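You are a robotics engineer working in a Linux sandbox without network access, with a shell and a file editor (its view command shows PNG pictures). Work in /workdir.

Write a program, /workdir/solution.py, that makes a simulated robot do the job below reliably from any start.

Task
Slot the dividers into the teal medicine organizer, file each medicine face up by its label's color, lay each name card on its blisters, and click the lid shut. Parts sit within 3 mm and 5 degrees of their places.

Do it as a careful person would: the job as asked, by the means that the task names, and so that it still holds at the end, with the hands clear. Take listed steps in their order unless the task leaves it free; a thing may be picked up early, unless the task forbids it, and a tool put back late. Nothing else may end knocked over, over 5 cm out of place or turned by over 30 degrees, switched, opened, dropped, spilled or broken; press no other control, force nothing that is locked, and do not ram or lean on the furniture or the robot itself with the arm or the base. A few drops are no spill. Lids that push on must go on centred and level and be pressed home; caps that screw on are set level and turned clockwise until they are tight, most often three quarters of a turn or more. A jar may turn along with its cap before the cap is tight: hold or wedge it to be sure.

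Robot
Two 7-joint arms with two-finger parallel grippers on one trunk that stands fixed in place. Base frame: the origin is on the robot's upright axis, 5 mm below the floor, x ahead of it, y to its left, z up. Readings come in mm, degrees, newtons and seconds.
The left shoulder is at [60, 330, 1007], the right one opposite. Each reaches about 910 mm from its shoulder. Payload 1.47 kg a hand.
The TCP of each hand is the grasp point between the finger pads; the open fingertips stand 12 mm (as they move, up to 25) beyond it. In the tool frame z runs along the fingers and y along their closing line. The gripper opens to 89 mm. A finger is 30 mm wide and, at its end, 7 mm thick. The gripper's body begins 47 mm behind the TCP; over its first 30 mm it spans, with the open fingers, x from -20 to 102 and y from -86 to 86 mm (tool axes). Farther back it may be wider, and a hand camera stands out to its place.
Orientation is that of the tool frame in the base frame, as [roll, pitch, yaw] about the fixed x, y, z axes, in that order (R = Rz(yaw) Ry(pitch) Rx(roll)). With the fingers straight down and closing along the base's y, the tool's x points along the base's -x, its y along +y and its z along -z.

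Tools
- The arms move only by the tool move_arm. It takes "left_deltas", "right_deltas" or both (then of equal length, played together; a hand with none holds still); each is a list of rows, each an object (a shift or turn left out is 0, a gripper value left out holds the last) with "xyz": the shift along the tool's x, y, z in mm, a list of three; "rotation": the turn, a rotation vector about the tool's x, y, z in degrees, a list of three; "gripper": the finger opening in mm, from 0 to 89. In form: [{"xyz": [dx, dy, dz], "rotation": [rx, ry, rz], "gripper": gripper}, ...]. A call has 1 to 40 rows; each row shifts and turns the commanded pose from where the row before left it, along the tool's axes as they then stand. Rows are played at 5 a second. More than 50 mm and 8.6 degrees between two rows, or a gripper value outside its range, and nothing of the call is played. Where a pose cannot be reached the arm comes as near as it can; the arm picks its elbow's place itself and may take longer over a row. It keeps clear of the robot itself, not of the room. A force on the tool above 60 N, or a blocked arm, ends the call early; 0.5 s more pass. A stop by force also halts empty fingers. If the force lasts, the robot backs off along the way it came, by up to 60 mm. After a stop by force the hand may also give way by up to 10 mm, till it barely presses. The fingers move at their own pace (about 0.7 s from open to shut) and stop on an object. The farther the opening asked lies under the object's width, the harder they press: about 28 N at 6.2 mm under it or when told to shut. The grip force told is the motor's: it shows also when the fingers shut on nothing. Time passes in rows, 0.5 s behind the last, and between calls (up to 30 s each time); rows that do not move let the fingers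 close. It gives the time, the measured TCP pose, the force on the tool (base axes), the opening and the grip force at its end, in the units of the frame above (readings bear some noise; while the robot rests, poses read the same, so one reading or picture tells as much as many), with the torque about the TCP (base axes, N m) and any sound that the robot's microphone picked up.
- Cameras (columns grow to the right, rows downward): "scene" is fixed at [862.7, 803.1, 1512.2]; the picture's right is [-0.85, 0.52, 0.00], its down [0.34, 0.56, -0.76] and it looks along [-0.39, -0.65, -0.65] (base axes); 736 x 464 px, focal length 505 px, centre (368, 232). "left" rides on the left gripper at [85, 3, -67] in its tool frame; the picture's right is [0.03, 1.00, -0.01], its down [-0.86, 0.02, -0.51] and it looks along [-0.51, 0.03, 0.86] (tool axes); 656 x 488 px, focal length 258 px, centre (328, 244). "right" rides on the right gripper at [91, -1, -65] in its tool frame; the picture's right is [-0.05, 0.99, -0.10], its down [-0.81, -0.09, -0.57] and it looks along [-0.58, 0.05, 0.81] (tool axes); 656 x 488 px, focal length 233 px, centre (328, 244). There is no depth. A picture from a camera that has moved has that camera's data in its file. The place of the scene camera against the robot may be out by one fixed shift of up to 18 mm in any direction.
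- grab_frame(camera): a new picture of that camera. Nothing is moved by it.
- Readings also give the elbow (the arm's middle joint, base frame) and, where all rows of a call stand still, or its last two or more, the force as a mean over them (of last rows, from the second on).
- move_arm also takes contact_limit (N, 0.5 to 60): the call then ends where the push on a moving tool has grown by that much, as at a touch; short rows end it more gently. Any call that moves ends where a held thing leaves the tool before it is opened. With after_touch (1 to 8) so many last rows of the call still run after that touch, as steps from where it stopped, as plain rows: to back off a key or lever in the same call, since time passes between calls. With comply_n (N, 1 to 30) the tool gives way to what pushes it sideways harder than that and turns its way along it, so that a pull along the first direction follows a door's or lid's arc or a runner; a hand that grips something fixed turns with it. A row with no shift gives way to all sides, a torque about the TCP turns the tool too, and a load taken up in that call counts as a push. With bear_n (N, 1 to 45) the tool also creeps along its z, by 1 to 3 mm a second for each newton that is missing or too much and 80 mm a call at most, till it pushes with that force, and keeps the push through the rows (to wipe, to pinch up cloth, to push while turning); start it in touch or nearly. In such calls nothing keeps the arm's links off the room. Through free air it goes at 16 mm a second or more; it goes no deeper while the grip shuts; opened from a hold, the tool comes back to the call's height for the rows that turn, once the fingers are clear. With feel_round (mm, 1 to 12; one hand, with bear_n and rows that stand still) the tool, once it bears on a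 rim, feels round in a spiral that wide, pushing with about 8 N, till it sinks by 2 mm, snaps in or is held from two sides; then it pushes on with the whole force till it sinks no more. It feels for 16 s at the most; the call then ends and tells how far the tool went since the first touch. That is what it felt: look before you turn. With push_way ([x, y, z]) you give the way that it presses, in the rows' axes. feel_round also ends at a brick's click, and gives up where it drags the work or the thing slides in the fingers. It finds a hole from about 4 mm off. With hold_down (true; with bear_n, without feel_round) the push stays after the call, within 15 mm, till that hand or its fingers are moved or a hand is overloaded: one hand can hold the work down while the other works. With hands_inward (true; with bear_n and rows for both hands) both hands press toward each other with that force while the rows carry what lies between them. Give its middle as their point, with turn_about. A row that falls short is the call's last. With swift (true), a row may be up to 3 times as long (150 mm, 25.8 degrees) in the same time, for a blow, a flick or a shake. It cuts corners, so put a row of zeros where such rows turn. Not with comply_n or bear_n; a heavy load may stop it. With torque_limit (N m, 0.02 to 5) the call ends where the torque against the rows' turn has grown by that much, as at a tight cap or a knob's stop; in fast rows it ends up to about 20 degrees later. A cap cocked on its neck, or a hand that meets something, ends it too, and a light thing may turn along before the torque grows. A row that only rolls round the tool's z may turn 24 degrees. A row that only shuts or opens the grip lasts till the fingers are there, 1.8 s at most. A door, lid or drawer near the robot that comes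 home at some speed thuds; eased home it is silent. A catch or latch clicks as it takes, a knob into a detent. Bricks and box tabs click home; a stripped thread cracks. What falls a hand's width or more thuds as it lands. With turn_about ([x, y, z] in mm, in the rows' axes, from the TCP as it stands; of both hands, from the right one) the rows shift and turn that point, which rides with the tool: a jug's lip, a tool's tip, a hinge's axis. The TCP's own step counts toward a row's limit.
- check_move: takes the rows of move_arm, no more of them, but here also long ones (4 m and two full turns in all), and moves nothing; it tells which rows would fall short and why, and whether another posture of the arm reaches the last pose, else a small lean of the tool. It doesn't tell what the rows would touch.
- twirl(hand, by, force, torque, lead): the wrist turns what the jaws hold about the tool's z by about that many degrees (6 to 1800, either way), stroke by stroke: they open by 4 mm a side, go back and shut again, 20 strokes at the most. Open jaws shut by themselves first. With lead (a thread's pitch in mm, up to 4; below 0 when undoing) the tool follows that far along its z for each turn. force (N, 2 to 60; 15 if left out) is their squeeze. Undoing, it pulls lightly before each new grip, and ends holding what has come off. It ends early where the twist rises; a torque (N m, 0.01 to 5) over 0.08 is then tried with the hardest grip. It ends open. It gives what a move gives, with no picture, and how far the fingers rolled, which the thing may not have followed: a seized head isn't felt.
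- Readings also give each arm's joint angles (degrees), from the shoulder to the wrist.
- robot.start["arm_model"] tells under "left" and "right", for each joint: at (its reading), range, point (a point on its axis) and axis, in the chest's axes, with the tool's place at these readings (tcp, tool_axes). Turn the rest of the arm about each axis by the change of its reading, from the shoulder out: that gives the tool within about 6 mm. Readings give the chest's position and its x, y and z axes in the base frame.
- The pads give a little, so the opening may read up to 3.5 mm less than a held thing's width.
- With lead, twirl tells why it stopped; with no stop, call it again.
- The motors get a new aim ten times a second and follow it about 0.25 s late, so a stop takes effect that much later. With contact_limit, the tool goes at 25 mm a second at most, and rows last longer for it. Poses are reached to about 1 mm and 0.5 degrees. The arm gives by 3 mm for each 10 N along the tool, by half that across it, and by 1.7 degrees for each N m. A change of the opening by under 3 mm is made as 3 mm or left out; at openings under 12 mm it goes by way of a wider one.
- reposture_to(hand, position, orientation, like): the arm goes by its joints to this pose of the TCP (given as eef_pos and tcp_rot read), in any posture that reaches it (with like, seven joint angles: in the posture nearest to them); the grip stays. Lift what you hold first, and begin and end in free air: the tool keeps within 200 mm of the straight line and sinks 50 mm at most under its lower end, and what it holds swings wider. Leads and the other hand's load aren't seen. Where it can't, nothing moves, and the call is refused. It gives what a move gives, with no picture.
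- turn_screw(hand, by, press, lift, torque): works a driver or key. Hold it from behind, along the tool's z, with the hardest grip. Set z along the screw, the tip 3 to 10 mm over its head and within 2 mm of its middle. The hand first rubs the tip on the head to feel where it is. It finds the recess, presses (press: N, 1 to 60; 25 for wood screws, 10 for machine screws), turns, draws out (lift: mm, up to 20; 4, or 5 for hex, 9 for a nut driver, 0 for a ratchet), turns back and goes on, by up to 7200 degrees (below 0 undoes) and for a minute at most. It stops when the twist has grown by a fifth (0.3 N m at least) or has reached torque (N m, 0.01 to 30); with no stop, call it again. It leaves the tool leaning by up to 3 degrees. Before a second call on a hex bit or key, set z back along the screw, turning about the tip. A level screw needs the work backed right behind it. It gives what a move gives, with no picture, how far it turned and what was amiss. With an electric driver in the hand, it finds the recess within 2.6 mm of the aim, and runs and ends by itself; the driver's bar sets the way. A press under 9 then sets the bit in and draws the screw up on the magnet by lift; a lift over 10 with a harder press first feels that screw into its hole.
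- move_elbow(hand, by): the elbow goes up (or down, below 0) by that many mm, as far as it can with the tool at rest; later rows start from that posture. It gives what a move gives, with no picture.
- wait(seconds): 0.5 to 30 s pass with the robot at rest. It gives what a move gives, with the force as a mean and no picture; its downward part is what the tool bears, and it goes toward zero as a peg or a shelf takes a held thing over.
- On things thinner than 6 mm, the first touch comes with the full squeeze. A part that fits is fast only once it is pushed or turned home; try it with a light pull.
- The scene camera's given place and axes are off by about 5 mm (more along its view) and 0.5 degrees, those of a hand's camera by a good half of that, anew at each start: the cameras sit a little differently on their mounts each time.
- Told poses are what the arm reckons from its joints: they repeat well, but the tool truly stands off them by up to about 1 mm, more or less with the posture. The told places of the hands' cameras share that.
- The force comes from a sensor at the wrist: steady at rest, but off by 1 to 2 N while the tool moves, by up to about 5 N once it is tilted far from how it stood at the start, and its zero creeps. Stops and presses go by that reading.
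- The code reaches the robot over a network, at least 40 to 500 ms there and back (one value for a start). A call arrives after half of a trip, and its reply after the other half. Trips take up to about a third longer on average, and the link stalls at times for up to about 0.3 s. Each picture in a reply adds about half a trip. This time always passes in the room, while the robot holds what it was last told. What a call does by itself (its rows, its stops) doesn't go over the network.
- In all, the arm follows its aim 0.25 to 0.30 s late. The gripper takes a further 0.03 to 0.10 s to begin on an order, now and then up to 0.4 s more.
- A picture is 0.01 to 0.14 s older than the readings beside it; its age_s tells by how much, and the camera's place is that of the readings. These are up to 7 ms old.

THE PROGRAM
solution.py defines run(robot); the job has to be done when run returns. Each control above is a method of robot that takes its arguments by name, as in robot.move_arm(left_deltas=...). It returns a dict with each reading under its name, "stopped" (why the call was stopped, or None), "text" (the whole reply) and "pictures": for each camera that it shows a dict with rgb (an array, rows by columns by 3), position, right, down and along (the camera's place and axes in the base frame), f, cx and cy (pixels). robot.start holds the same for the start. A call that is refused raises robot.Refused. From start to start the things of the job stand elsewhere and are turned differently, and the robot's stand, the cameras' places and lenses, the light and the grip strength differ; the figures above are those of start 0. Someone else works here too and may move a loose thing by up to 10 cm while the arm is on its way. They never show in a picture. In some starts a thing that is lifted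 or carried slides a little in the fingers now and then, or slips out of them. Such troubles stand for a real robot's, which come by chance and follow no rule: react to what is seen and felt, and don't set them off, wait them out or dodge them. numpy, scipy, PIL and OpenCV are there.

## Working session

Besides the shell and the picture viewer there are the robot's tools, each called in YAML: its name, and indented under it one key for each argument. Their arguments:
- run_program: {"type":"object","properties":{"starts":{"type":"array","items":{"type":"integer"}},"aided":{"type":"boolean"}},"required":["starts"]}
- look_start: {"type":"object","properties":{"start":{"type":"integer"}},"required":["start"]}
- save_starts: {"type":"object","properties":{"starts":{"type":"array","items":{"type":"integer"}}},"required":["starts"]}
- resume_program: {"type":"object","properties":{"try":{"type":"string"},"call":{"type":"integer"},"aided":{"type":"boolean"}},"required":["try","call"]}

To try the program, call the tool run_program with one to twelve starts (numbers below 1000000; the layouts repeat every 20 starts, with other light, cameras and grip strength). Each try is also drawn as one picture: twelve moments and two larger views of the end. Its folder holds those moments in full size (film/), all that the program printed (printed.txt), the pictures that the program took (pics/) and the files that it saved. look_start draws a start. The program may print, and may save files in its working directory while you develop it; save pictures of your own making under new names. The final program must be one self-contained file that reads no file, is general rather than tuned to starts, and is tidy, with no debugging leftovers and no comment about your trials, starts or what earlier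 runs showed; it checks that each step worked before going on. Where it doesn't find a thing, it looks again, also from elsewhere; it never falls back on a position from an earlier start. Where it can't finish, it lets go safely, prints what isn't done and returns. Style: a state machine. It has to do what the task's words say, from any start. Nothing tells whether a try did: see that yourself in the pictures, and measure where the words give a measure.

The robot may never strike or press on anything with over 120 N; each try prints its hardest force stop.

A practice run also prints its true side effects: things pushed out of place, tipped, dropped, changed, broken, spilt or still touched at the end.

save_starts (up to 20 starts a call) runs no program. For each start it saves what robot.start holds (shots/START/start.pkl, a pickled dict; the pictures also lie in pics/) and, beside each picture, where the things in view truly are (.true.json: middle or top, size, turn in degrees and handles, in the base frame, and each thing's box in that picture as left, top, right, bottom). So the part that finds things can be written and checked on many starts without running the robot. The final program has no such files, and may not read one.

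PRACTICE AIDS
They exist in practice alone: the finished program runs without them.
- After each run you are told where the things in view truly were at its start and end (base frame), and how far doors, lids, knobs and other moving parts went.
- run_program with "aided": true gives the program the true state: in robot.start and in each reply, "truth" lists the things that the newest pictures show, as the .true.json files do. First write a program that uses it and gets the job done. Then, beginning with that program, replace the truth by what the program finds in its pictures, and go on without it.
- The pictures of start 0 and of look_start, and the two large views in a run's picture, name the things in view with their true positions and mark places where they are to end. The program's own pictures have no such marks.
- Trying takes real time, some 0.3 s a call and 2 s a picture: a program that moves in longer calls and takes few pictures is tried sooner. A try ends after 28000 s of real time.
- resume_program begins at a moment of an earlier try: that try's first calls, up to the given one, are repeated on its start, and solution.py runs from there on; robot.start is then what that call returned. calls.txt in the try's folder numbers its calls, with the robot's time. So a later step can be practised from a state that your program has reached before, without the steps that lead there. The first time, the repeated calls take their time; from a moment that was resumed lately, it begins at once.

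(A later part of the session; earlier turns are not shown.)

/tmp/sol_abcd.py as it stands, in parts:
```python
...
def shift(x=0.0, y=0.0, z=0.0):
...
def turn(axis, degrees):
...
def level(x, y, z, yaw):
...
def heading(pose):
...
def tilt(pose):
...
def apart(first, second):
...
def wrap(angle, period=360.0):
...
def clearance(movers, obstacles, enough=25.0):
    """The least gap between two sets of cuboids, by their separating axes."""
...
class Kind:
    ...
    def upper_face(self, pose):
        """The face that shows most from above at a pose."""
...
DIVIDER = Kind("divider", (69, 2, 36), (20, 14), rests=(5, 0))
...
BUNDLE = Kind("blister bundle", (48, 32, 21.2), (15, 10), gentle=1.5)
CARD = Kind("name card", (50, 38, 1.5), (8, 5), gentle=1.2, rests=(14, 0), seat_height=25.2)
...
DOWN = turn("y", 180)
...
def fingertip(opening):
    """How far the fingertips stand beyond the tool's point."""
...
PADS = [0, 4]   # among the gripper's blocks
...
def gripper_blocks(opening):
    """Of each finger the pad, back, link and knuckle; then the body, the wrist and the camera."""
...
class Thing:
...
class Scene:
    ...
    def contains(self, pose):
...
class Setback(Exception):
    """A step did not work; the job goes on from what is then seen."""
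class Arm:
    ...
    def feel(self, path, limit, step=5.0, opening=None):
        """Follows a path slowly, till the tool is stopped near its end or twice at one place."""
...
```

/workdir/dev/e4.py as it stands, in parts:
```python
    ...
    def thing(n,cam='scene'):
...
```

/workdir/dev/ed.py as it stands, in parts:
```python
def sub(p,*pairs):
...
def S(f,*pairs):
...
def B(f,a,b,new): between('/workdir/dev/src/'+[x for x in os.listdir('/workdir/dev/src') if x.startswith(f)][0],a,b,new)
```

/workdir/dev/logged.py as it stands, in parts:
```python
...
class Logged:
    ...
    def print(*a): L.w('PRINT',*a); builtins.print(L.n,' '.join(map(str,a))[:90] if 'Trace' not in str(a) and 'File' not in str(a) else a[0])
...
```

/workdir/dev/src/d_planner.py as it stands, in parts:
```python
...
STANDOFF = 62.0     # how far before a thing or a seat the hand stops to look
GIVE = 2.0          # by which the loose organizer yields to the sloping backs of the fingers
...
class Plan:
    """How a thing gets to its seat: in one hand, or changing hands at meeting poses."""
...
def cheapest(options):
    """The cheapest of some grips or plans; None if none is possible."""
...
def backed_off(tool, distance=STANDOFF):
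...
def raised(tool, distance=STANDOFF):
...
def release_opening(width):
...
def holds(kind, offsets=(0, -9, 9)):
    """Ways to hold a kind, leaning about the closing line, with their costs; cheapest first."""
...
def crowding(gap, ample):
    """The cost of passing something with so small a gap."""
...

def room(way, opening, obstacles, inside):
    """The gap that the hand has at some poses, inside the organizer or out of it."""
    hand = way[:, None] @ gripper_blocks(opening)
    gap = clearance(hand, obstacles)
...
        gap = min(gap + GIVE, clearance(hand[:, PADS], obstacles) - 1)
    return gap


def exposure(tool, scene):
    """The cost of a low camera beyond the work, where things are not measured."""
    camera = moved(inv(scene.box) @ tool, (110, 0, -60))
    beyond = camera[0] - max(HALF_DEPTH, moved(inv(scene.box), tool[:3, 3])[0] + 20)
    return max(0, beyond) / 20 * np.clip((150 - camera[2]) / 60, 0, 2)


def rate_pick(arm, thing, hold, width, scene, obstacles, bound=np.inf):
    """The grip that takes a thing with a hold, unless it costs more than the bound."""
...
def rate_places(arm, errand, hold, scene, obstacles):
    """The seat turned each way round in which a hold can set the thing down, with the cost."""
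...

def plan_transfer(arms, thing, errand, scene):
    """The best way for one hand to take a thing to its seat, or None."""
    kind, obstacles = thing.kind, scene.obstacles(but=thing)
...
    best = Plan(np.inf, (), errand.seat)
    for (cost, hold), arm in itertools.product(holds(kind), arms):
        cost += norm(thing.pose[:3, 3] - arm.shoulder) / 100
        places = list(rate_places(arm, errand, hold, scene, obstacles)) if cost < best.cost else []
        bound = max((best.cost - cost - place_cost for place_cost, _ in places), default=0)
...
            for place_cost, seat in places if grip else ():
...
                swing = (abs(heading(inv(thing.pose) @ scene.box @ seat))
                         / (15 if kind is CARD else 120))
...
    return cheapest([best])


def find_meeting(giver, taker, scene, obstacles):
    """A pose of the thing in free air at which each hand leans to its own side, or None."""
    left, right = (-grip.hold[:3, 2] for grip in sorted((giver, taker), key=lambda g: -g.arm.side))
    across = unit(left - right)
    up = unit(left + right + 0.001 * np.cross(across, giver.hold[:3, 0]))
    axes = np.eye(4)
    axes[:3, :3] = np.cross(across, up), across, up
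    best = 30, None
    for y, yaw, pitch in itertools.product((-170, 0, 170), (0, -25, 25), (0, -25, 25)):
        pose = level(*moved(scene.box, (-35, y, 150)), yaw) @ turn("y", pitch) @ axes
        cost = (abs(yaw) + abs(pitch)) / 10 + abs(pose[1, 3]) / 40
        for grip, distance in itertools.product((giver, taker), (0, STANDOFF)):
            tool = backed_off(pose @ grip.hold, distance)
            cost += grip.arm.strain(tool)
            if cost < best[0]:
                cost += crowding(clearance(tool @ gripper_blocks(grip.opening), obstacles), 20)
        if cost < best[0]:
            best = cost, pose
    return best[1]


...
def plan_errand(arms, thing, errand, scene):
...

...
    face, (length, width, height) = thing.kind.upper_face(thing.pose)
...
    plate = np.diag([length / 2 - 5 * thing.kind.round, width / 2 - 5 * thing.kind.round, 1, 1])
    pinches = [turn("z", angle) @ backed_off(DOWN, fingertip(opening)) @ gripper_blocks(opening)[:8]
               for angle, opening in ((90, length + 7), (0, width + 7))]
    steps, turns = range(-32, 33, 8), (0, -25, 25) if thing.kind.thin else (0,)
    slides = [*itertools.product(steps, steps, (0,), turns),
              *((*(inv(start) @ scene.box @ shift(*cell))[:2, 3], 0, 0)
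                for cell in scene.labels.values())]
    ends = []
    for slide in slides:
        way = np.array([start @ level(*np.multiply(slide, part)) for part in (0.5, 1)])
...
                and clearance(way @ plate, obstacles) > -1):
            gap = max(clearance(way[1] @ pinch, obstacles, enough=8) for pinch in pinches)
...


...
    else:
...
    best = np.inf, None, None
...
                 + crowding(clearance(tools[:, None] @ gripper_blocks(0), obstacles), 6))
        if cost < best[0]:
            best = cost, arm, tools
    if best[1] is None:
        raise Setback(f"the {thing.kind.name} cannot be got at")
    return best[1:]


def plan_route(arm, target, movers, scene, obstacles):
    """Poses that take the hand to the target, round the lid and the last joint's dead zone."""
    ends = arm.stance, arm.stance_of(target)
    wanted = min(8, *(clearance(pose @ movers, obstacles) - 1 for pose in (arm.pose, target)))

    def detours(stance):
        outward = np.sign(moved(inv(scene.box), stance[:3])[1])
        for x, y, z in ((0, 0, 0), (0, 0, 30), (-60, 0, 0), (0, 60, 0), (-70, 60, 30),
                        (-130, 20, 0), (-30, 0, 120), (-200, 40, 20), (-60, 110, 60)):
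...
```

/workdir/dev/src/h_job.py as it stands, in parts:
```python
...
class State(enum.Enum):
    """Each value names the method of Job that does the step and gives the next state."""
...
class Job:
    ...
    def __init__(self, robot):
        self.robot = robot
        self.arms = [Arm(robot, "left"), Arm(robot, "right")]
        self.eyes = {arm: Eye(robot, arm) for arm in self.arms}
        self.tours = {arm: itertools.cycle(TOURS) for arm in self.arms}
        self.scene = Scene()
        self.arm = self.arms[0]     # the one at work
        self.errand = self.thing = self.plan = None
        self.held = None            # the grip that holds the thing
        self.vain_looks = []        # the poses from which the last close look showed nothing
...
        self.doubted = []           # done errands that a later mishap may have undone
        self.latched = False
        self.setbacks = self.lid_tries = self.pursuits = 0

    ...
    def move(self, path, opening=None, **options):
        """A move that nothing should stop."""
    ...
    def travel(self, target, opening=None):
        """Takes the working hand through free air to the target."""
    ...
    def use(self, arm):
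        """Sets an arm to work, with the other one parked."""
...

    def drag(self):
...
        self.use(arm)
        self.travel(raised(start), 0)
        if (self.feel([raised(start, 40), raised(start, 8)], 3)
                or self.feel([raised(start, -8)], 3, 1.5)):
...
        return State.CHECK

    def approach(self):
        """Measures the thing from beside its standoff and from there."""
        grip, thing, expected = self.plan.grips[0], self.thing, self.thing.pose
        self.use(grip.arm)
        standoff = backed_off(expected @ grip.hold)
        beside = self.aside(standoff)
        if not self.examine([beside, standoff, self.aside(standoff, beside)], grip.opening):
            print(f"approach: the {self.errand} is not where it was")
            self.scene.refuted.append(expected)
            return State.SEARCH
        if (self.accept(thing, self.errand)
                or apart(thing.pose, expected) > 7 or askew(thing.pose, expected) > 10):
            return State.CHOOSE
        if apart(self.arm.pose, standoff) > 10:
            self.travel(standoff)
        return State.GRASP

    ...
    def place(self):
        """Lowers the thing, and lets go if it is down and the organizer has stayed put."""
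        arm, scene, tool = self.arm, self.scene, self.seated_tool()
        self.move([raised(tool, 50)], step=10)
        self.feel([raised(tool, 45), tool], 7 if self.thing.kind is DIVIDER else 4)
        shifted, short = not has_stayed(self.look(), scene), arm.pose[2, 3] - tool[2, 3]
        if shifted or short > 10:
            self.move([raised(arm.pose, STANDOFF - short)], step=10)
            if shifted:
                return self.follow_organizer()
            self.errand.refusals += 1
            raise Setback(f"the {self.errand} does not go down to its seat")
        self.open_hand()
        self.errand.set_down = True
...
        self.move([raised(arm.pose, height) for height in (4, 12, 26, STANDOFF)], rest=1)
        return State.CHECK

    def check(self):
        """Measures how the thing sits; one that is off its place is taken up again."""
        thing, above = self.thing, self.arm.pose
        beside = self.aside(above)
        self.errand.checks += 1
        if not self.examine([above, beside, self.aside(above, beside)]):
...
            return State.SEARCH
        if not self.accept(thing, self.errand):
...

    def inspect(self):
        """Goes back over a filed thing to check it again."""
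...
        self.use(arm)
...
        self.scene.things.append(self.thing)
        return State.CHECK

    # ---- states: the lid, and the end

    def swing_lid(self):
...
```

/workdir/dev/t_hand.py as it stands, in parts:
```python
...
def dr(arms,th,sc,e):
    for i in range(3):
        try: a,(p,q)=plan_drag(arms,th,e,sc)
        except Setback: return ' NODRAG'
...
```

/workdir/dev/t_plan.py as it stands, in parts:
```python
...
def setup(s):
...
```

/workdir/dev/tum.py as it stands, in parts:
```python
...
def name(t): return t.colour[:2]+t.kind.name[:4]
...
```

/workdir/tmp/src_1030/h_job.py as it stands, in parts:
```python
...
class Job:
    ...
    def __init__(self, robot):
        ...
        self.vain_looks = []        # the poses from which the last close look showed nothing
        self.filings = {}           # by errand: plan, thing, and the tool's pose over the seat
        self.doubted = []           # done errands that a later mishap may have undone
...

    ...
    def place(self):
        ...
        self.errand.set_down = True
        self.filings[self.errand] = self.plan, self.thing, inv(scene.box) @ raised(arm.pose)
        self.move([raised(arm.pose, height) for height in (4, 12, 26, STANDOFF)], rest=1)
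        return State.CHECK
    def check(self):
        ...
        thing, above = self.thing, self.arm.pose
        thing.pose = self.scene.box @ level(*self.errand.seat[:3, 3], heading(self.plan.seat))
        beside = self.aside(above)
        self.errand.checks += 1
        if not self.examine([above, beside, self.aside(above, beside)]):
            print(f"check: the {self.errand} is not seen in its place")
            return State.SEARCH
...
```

```bash
cd /workdir/dev && cp -r src ../tmp/src_1030 && python3 - <<'E'
from ed import *
B('d_','def room(','def exposure','''def room(way, opening, obstacles, inside):
    """The gap that the hand has at some poses, inside the organizer or out of it."""
    hand = way[:, None] @ gripper_blocks(opening)
    gap = clearance(hand, obstacles)
    if inside and gap > -GIVE and any(
            clearance(way[:, None] @ shift(y=y) @ gripper_blocks(opening), obstacles) > -0.4
            for y in GIVE * np.array([0, -0.5, 0.5, -1, 1])):
        gap = min(gap + GIVE, clearance(hand[:, PADS], obstacles) - 1)
    return gap


''')
B('d_','def plan_transfer(','def find_meeting','''def plan_transfer(arms, thing, errand, scene):
    """The best way for one hand to take a thing to its seat, or None."""
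    kind, obstacles = thing.kind, scene.obstacles(but=thing)
    cramped = scene.contains(thing.pose) and not (kind.thin or kind.round)
    turns = [turn("z", angle) @ turn("x", roll)     # the shutting fingers take up a small roll
             for angle in kind.spins for roll in ((0, -4, 4, -7, 7) if cramped else (0,))]
    best = Plan(np.inf, (), errand.seat)
    for (cost, hold), arm in itertools.product(holds(kind), arms):
        cost += norm(thing.pose[:3, 3] - arm.shoulder) / 100
        places = list(rate_places(arm, errand, hold, scene, obstacles)) if cost < best.cost else []
        bound = max((best.cost - cost - place_cost for place_cost, _ in places), default=0)
        for turned in turns if bound > 0 else ():
            grip = rate_pick(arm, thing, turned @ hold, kind.size[1], scene, obstacles, bound)
            for place_cost, seat in places if grip else ():
                seat = seat @ inv(turned)
                swing = (abs(heading(inv(thing.pose) @ scene.box @ seat))
                         / (15 if kind is CARD else 120))
                plan = Plan(cost + grip.cost + tilt(turned) + place_cost + swing, (grip,), seat)
                best = cheapest([best, plan]) or best
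    return cheapest([best])


''')
B('d_','def plan_drag(','def plan_route','''def roomy_spots(thing, scene, obstacles):
    """Poses to which a thing can be slid, the best first: where the fingers get round it."""
    face, (length, width, height) = thing.kind.upper_face(thing.pose)
    start = level(*thing.pose[:2, 3], scene.counter + max(8, height - 5), heading(face))
    plate = np.diag([length / 2 - 5 * thing.kind.round, width / 2 - 5 * thing.kind.round, 1, 1])
    pinches = [turn("z", angle) @ backed_off(DOWN, fingertip(opening)) @ gripper_blocks(opening)[:8]
               for angle, opening in ((90, length + 7), (0, width + 7))]
    steps, turns = range(-32, 33, 8), (0, -25, 25) if thing.kind.thin else (0,)
    slides = [*itertools.product(steps, steps, (0,), turns),
              *((*(inv(start) @ scene.box @ shift(*cell))[:2, 3], 0, 0)
                for cell in scene.labels.values())]
    ends = []
    for slide in slides:
        way = np.array([start @ level(*np.multiply(slide, part)) for part in (0.5, 1)])
        if (norm(slide[:2]) < 50 and way[1, 0, 3] >= min(start[0, 3], scene.box[0, 3] - 60)
                and clearance(way @ plate, obstacles) > -1):
            gap = max(clearance(way[1] @ pinch, obstacles, enough=8) for pinch in pinches)
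            ends.append((abs(norm(slide) - 15) / 5 - 3 * gap, way[1] @ inv(start) @ thing.pose))
    return sorted(ends, key=lambda end: end[0])[:12]


def plan_drag(arms, thing, errand, scene):
    """An arm and two poses for sliding a thing with the fingertips to its seat or to more room."""
    obstacles, seat = scene.obstacles(but=thing), scene.box @ errand.seat
    if thing.kind is DIVIDER or thing.fallen or apart(thing.pose, seat) > 30:
        ends = roomy_spots(thing, scene, obstacles)
    else:
        yaw = heading(inv(seat) @ thing.pose)
        ends = [(0, seat @ turn("z", yaw if thing.kind.round else yaw - wrap(yaw, 90)))]
    height = thing.kind.upper_face(thing.pose)[1][2]
    top = max(thing.pose[2, 3] + height / 2, scene.counter + 4) + fingertip(0)
    best = np.inf, None, None
    for (cost, end), arm, yaw in itertools.product(ends, arms, range(0, 360, 30)):
        tools = np.array([level(*pose[:2, 3], top, heading(pose @ inv(thing.pose) @ seat) + yaw)
                          for pose in (thing.pose, end)]) @ DOWN
        cost += (max(map(arm.strain, [*tools, raised(tools[0])])) + apart(arm.pose, end) / 200
                 + crowding(clearance(tools[:, None] @ gripper_blocks(0), obstacles), 6))
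        if cost < best[0]:
            best = cost, arm, tools
    if best[1] is None:
        raise Setback(f"the {thing.kind.name} cannot be got at")
    return best[1:]


''')
B('h_','    def drag(self)','    def approach','''    def drag(self):
        """Slides a thing with the fingertips, to its seat or to where they can get round it."""
        arm, (start, end) = plan_drag(self.arms, self.thing, self.errand, self.scene)
        self.use(arm)
        self.travel(raised(start), 0)
        if (self.feel([raised(start, 40), raised(start, 8)], 3)
                or self.feel([raised(start, -8)], 3, 1.5)):
            self.move([end @ inv(start) @ arm.pose], step=2, rest=1, bear_n=3)
            self.thing.pose = end @ inv(start) @ self.thing.pose
        self.move([raised(arm.pose, height) for height in (2, 6, 16, 35, STANDOFF)], rest=1)
        return State.CHECK

''')
S('h_','''        self.filings[self.errand] = self.plan, self.thing, inv(scene.box) @ raised(arm.pose)
''','''        seat = level(*self.errand.seat[:3, 3], heading(self.plan.seat))
        self.thing.pose = scene.box @ seat
        self.filings[self.errand] = arm, inv(scene.box) @ raised(arm.pose), seat
''','''        thing.pose = self.scene.box @ level(*self.errand.seat[:3, 3], heading(self.plan.seat))
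''','',
'is not seen in its place','is not seen where it was left',
"# by errand: plan, thing, and the tool's pose over the seat","# by errand: the arm, its pose over the seat, and the seat")
B('h_','    def inspect(self)','    # ---- states: the lid','''    def inspect(self):
        """Goes back over a filed thing to check it again."""
        errand = self.errand = self.doubted.pop()
        arm, above, seat = self.filings[errand]
        self.use(arm)
        self.travel(self.scene.box @ above, release_opening(errand.kind.size[1]))
        self.thing, errand.done = Thing(errand.kind, errand.colour, self.scene.box @ seat), False
        self.scene.things.append(self.thing)
        return State.CHECK

''')
sub('t_hand.py','plan_drag(arms,th,sc)','plan_drag(arms,th,e,sc)'); sub('t_tplan.py','plan_drag(arms,th,sc)','plan_drag(arms,th,e,sc)')
E
cat > t_again.py <<'E'
from t_plan import *
def two(s):
    arms,sc=setup(s); sc.things=[]; out=[]
    for e in sc.errands[4:]:
        if e.kind is BUNDLE and e.colour!='blue' or e.kind is CARD and e.colour!='green': continue
        for o in sc.errands: o.done=o.stage<=e.stage and o is not e
        r=[]; t0=time.time()
        for du,dv,a in ((0,0,0),(1,0,0),(2,0,0),(3,0,0),(-1,0,0),(-2,0,0),(-3,0,0),(0,3,0),(0,-3,0),(0,0,6),(0,0,90),(0,2,90),(8,8,20)):
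            th=Thing(e.kind,e.colour,sc.box@shift(du,dv)@e.seat@turn('z',a)); sc.things=[th]
            P=plan_errand(arms,th,e,sc)
            if not P: plan_drag(arms,th,e,sc)
            r.append('%3d%s'%(P.cost,' H'[len(P.grips)>1]) if P else ' -- ')
        out.append('%2d %-7s'%(s,e.kind.name[:7])+''.join(r)+' %.0fs'%(time.time()-t0))
    return '\n'.join(out)
print('\n'.join(Pool(2).map(two,(0,6,7,15))))
E
timeout 500 python3 t_again.py
```

```text
 0 carton  52  46  44  48  60  67  --  52  52  55  43  47  --  22s
 0 tub     19  21  27  28  24  28  28  31  31  19  19  24  --  26s
 0 pot     13  14  18  18  17  18  18  22  17  13  13  17  --  23s
 0 blister 17  23  29  37  19  25  32  17  17  21  14  18  --  31s
 0 name ca 49  56  --  --  52  59  --  49  49 183H --  --  --  41s
 6 carton  53  46  44  48  60  67  --  53  53  56  37  41  --  35s
 6 tub     20  22  28  28  25  28  28  32  32  20  20  25  --  41s
 6 pot     13  15  18  18  17  18  18  22  17  13  13  17  --  27s
 6 blister 18  23  30  37  20  25  32  18  18  22  15  19  --  46s
 6 name ca 50  57  --  --  52  60  --  50  50 181H --  --  --  51s
 7 carton  52  45  43  47  59  66  --  52  52  55  33  38  --  50s
 7 tub     18  20  26  27  23  27  27  30  30  18  18  23  --  48s
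 7 pot     11  13  16  16  15  16  16  20  16  11  11  15  --  27s
 7 blister 17  22  29  37  19  25  32  17  17  21  14  18  --  55s
 7 name ca 48  55  --  --  51  58  --  48  48 181H --  --  --  55s
15 carton  51  44  42  46  58  65  --  51  51  54  32  37  --  47s
15 tub     18  20  26  27  23  27  27  30  30  19  18  23  --  47s
15 pot     12  14  17  17  16  17  17  21  17  12  12  16  --  30s
15 blister 16  21  28  35  18  24  31  16  16  20  13  17  --  50s
15 name ca 48  55  --  --  51  58  --  48  48 181H --  --  --  54s
```

```bash
cd /workdir && ls dev dev/src tmp | head -120 && wc -l dev/src/*
```

```text
dev:
F
L
aided.py
build.py
cal_all.py
cal_box.py
cal_box2.py
cal_box3.py
cal_fingers.py
cal_mount.py
common.py
data.py
e1.py
e2.py
e3.py
e4.py
ed.py
endchk.py
g1.py
g2.py
g3.py
g4.py
g5.py
hist.py
inject.py
lg.py
lint.py
logged.py
mk_eyes.py
mont.py
moves.py
p1.py
p10.py
p11.py
p12.py
p13.py
p14.py
p15.py
p16.py
p2.py
p3.py
p4.py
p5.py
p6.py
p7.py
p8.py
p9.py
pinches.py
post.py
pp.py
resume.py
same.py
slides.py
src
summ.py
t_again.py
t_aside.py
t_b1.py
t_b2.py
t_b3.py
t_box.py
t_carry.py
t_check.py
t_dec.py
t_div.py
t_div2.py
t_div3.py
t_drags.py
t_drops.py
t_end.py
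t_fallen.py
t_fallen2.py
t_fdiv.py
t_fill.py
t_hand.py
t_hover.py
t_lost.py
t_meas.py
t_off.py
t_plan.py
t_post.py
t_rel.py
t_ribs.py
t_show.py
t_slide.py
t_stats.py
t_stock.py
t_survey.py
t_tour.py
t_tplan.py
t_tum.py
t_tumble.py
track.py
truth.py
tum.py
vd.py
vlib.py
x_again.py
x_div.py
x_drops.py
x_med.py
x_pinch.py
x_pinch2.py
x_pinch3.py
x_press.py
xlib.py

dev/src:
a_geometry.py
b_parts.py
c_arm.py
d_planner.py
e_views.py
f_finding.py
g_fallen.py
h_job.py

tmp:
a.png
   115 dev/src/a_geometry.py
   210 dev/src/b_parts.py
   146 dev/src/c_arm.py
   351 dev/src/d_planner.py
   329 dev/src/e_views.py
   294 dev/src/f_finding.py
   157 dev/src/g_fallen.py
   588 dev/src/h_job.py
  2190 total
```

```bash
cd /workdir && diff -u -r tmp/src_033 dev/src | head -500
```

```text
diff -u -r tmp/src_033/b_parts.py dev/src/b_parts.py
--- tmp/src_033/b_parts.py	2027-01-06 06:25:36.916196887 +0000
+++ dev/src/b_parts.py	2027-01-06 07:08:06.654528941 +0000
@@ -124,7 +124,7 @@
     stage: int
     tries: int = 0
     refusals: int = 0
-    placings: int = 0
+    checks: int = 0
     set_down: bool = False
     done: bool = False
 
@@ -163,6 +163,10 @@
     def counter(self):
         return self.box[2, 3]
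 
+    @property
+    def stage(self):
+        return min((errand.stage for errand in self.errands if not errand.done), default=np.inf)
+
     def loose(self, kind):
         return [thing for thing in self.things if thing.kind is kind]
 
diff -u -r tmp/src_033/d_planner.py dev/src/d_planner.py
--- tmp/src_033/d_planner.py	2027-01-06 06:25:36.916245187 +0000
+++ dev/src/d_planner.py	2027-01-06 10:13:09.482161761 +0000
@@ -82,7 +82,9 @@
     """The gap that the hand has at some poses, inside the organizer or out of it."""
     hand = way[:, None] @ gripper_blocks(opening)
     gap = clearance(hand, obstacles)
-    if inside and gap > -GIVE:
+    if inside and gap > -GIVE and any(
+            clearance(way[:, None] @ shift(y=y) @ gripper_blocks(opening), obstacles) > -0.4
+            for y in GIVE * np.array([0, -0.5, 0.5, -1, 1])):
         gap = min(gap + GIVE, clearance(hand[:, PADS], obstacles) - 1)
     return gap
 
@@ -129,20 +131,22 @@
 def plan_transfer(arms, thing, errand, scene):
     """The best way for one hand to take a thing to its seat, or None."""
     kind, obstacles = thing.kind, scene.obstacles(but=thing)
+    cramped = scene.contains(thing.pose) and not (kind.thin or kind.round)
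+    turns = [turn("z", angle) @ turn("x", roll)     # the shutting fingers take up a small roll
+             for angle in kind.spins for roll in ((0, -4, 4, -7, 7) if cramped else (0,))]
     best = Plan(np.inf, (), errand.seat)
     for (cost, hold), arm in itertools.product(holds(kind), arms):
         cost += norm(thing.pose[:3, 3] - arm.shoulder) / 100
         places = list(rate_places(arm, errand, hold, scene, obstacles)) if cost < best.cost else []
         bound = max((best.cost - cost - place_cost for place_cost, _ in places), default=0)
-        for angle in kind.spins if bound > 0 else ():
-            grip = rate_pick(arm, thing, turn("z", angle) @ hold, kind.size[1],
-                             scene, obstacles, bound)
+        for turned in turns if bound > 0 else ():
+            grip = rate_pick(arm, thing, turned @ hold, kind.size[1], scene, obstacles, bound)
             for place_cost, seat in places if grip else ():
-                seat = seat @ turn("z", -angle)
+                seat = seat @ inv(turned)
                 swing = (abs(heading(inv(thing.pose) @ scene.box @ seat))
                          / (15 if kind is CARD else 120))
-                best = cheapest(
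-                    [best, Plan(cost + grip.cost + place_cost + swing, (grip,), seat)]) or best
+                plan = Plan(cost + grip.cost + tilt(turned) + place_cost + swing, (grip,), seat)
+                best = cheapest([best, plan]) or best
     return cheapest([best])
 
 
@@ -240,11 +244,10 @@
     return cheapest([plan, plan_handover(arms, thing, errand, scene)])
 
 
-def plan_drag(arms, thing, scene):
-    """An arm and two poses for sliding a thing with the fingertips to where there is room."""
-    obstacles, (x, y, z) = scene.obstacles(but=thing), thing.pose[:3, 3]
+def roomy_spots(thing, scene, obstacles):
+    """Poses to which a thing can be slid, the best first: where the fingers get round it."""
     face, (length, width, height) = thing.kind.upper_face(thing.pose)
-    start = level(x, y, scene.counter + max(8, height - 5), heading(face))
+    start = level(*thing.pose[:2, 3], scene.counter + max(8, height - 5), heading(face))
     plate = np.diag([length / 2 - 5 * thing.kind.round, width / 2 - 5 * thing.kind.round, 1, 1])
     pinches = [turn("z", angle) @ backed_off(DOWN, fingertip(opening)) @ gripper_blocks(opening)[:8]
                for angle, opening in ((90, length + 7), (0, width + 7))]
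@@ -255,17 +258,28 @@
     ends = []
     for slide in slides:
         way = np.array([start @ level(*np.multiply(slide, part)) for part in (0.5, 1)])
-        if (norm(slide[:2]) < 50 and way[1, 0, 3] >= min(x, scene.box[0, 3] - 60)
+        if (norm(slide[:2]) < 50 and way[1, 0, 3] >= min(start[0, 3], scene.box[0, 3] - 60)
                 and clearance(way @ plate, obstacles) > -1):
             gap = max(clearance(way[1] @ pinch, obstacles, enough=8) for pinch in pinches)
-            ends.append((abs(norm(slide) - 15) / 5 - 3 * gap, way[1]))
-    top = max(z + height / 2, scene.counter + 4) + fingertip(0)
+            ends.append((abs(norm(slide) - 15) / 5 - 3 * gap, way[1] @ inv(start) @ thing.pose))
+    return sorted(ends, key=lambda end: end[0])[:12]
+
+
+def plan_drag(arms, thing, errand, scene):
+    """An arm and two poses for sliding a thing with the fingertips to its seat or to more room."""
+    obstacles, seat = scene.obstacles(but=thing), scene.box @ errand.seat
+    if thing.kind is DIVIDER or thing.fallen or apart(thing.pose, seat) > 30:
+        ends = roomy_spots(thing, scene, obstacles)
+    else:
+        yaw = heading(inv(seat) @ thing.pose)
+        ends = [(0, seat @ turn("z", yaw if thing.kind.round else yaw - wrap(yaw, 90)))]
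+    height = thing.kind.upper_face(thing.pose)[1][2]
+    top = max(thing.pose[2, 3] + height / 2, scene.counter + 4) + fingertip(0)
     best = np.inf, None, None
-    for (cost, end), arm, yaw in itertools.product(sorted(ends, key=lambda end: end[0])[:12],
-                                                   arms, range(0, 360, 30)):
-        tools = np.array([level(*pose[:2, 3], top, heading(pose) + yaw) @ DOWN
-                          for pose in (start, end)])
-        cost += (max(map(arm.strain, [*tools, raised(tools[0])])) + apart(arm.pose, start) / 200
+    for (cost, end), arm, yaw in itertools.product(ends, arms, range(0, 360, 30)):
+        tools = np.array([level(*pose[:2, 3], top, heading(pose @ inv(thing.pose) @ seat) + yaw)
+                          for pose in (thing.pose, end)]) @ DOWN
+        cost += (max(map(arm.strain, [*tools, raised(tools[0])])) + apart(arm.pose, end) / 200
                  + crowding(clearance(tools[:, None] @ gripper_blocks(0), obstacles), 6))
         if cost < best[0]:
             best = cost, arm, tools
diff -u -r tmp/src_033/h_job.py dev/src/h_job.py
--- tmp/src_033/h_job.py	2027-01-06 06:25:36.916272497 +0000
+++ dev/src/h_job.py	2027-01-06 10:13:09.482940991 +0000
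@@ -15,6 +15,7 @@
     CARRY = "carry"
     PLACE = "place"
     CHECK = "check"
+    INSPECT = "inspect"
     SWING_LID = "swing_lid"
     LATCH = "latch"
     LET_GO = "let_go"
@@ -51,6 +52,8 @@
         self.errand = self.thing = self.plan = None
         self.held = None            # the grip that holds the thing
         self.vain_looks = []        # the poses from which the last close look showed nothing
+        self.filings = {}           # by errand: the arm, its pose over the seat, and the seat
+        self.doubted = []           # done errands that a later mishap may have undone
         self.latched = False
         self.setbacks = self.lid_tries = self.pursuits = 0
 
@@ -231,9 +234,9 @@
     def accept(self, thing, errand):
         """Ticks an errand off if its thing was set down by hand and sits in its place."""
         distance, angle = self.scene.offset(thing.pose, errand)
-        allowance = 1 + 0.15 * max(0, errand.placings - 1)
+        allowance = 1 + 0.2 * max(0, errand.checks - 1)
         if (errand.set_down and errand.wants(thing)
-                and distance < 2.2 * allowance and angle < 4.2 * allowance):
+                and distance < 1.8 * allowance and angle < 3.5 * allowance):
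             errand.done = True
             self.scene.things.remove(thing)
             if distance > 3 or angle > 5:
@@ -353,6 +356,7 @@
                 views += self.tour(arm)
             if self.take_stock(views, fallen=True):
                 break
+        self.doubted = [e for e in self.scene.errands if e.done and 0 < e.stage == self.scene.stage]
         return State.CHOOSE
 
     def choose(self):
@@ -360,8 +364,10 @@
         scene = self.scene
         for errand in scene.errands:
             any(errand.done or self.accept(thing, errand) for thing in list(scene.things))
+        if any(errand.stage < scene.stage for errand in self.doubted):
+            return State.INSPECT
         pending = [e for e in scene.errands if not e.done]
-        waiting = [e for e in pending if e.stage == pending[0].stage and e.tries < self.MAX_TRIES]
+        waiting = [e for e in pending if e.stage == scene.stage and e.tries < self.MAX_TRIES]
         if not waiting:
             return State.RETIRE if pending else State.SWING_LID
         pairs = [(errand, thing) for errand in waiting[:1 if waiting[0].kind is DIVIDER else None]
@@ -386,15 +392,16 @@
     # ---- states: filing one thing
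 
     def drag(self):
-        """Slides a thing with the fingertips to where they can get round it."""
-        arm, (start, end) = plan_drag(self.arms, self.thing, self.scene)
+        """Slides a thing with the fingertips, to its seat or to where they can get round it."""
+        arm, (start, end) = plan_drag(self.arms, self.thing, self.errand, self.scene)
         self.use(arm)
         self.travel(raised(start), 0)
         if (self.feel([raised(start, 40), raised(start, 8)], 3)
                 or self.feel([raised(start, -8)], 3, 1.5)):
-            self.move([raised(end, arm.pose[2, 3] - end[2, 3])], step=3, bear_n=3)
-        self.move([raised(arm.pose)], step=15)
-        return State.SEARCH
+            self.move([end @ inv(start) @ arm.pose], step=2, rest=1, bear_n=3)
+            self.thing.pose = end @ inv(start) @ self.thing.pose
+        self.move([raised(arm.pose, height) for height in (2, 6, 16, 35, STANDOFF)], rest=1)
+        return State.CHECK
 
     def approach(self):
         """Measures the thing from beside its standoff and from there."""
@@ -460,22 +467,34 @@
             raise Setback(f"the {self.errand} does not go down to its seat")
         self.open_hand()
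         self.errand.set_down = True
-        self.errand.placings += 1
+        seat = level(*self.errand.seat[:3, 3], heading(self.plan.seat))
+        self.thing.pose = scene.box @ seat
+        self.filings[self.errand] = arm, inv(scene.box) @ raised(arm.pose), seat
         self.move([raised(arm.pose, height) for height in (4, 12, 26, STANDOFF)], rest=1)
         return State.CHECK
 
     def check(self):
         """Measures how the thing sits; one that is off its place is taken up again."""
         thing, above = self.thing, self.arm.pose
-        thing.pose = self.scene.box @ level(*self.errand.seat[:3, 3], heading(self.plan.seat))
         beside = self.aside(above)
+        self.errand.checks += 1
         if not self.examine([above, beside, self.aside(above, beside)]):
-            print(f"check: the {self.errand} is not seen in its place")
+            print(f"check: the {self.errand} is not seen where it was left")
             return State.SEARCH
         if not self.accept(thing, self.errand):
             print(f"check: the {self.errand} is off its place")
         return State.CHOOSE
 
+    def inspect(self):
+        """Goes back over a filed thing to check it again."""
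+        errand = self.errand = self.doubted.pop()
+        arm, above, seat = self.filings[errand]
+        self.use(arm)
+        self.travel(self.scene.box @ above, release_opening(errand.kind.size[1]))
+        self.thing, errand.done = Thing(errand.kind, errand.colour, self.scene.box @ seat), False
+        self.scene.things.append(self.thing)
+        return State.CHECK
+
     # ---- states: the lid, and the end
 
     def swing_lid(self):
```

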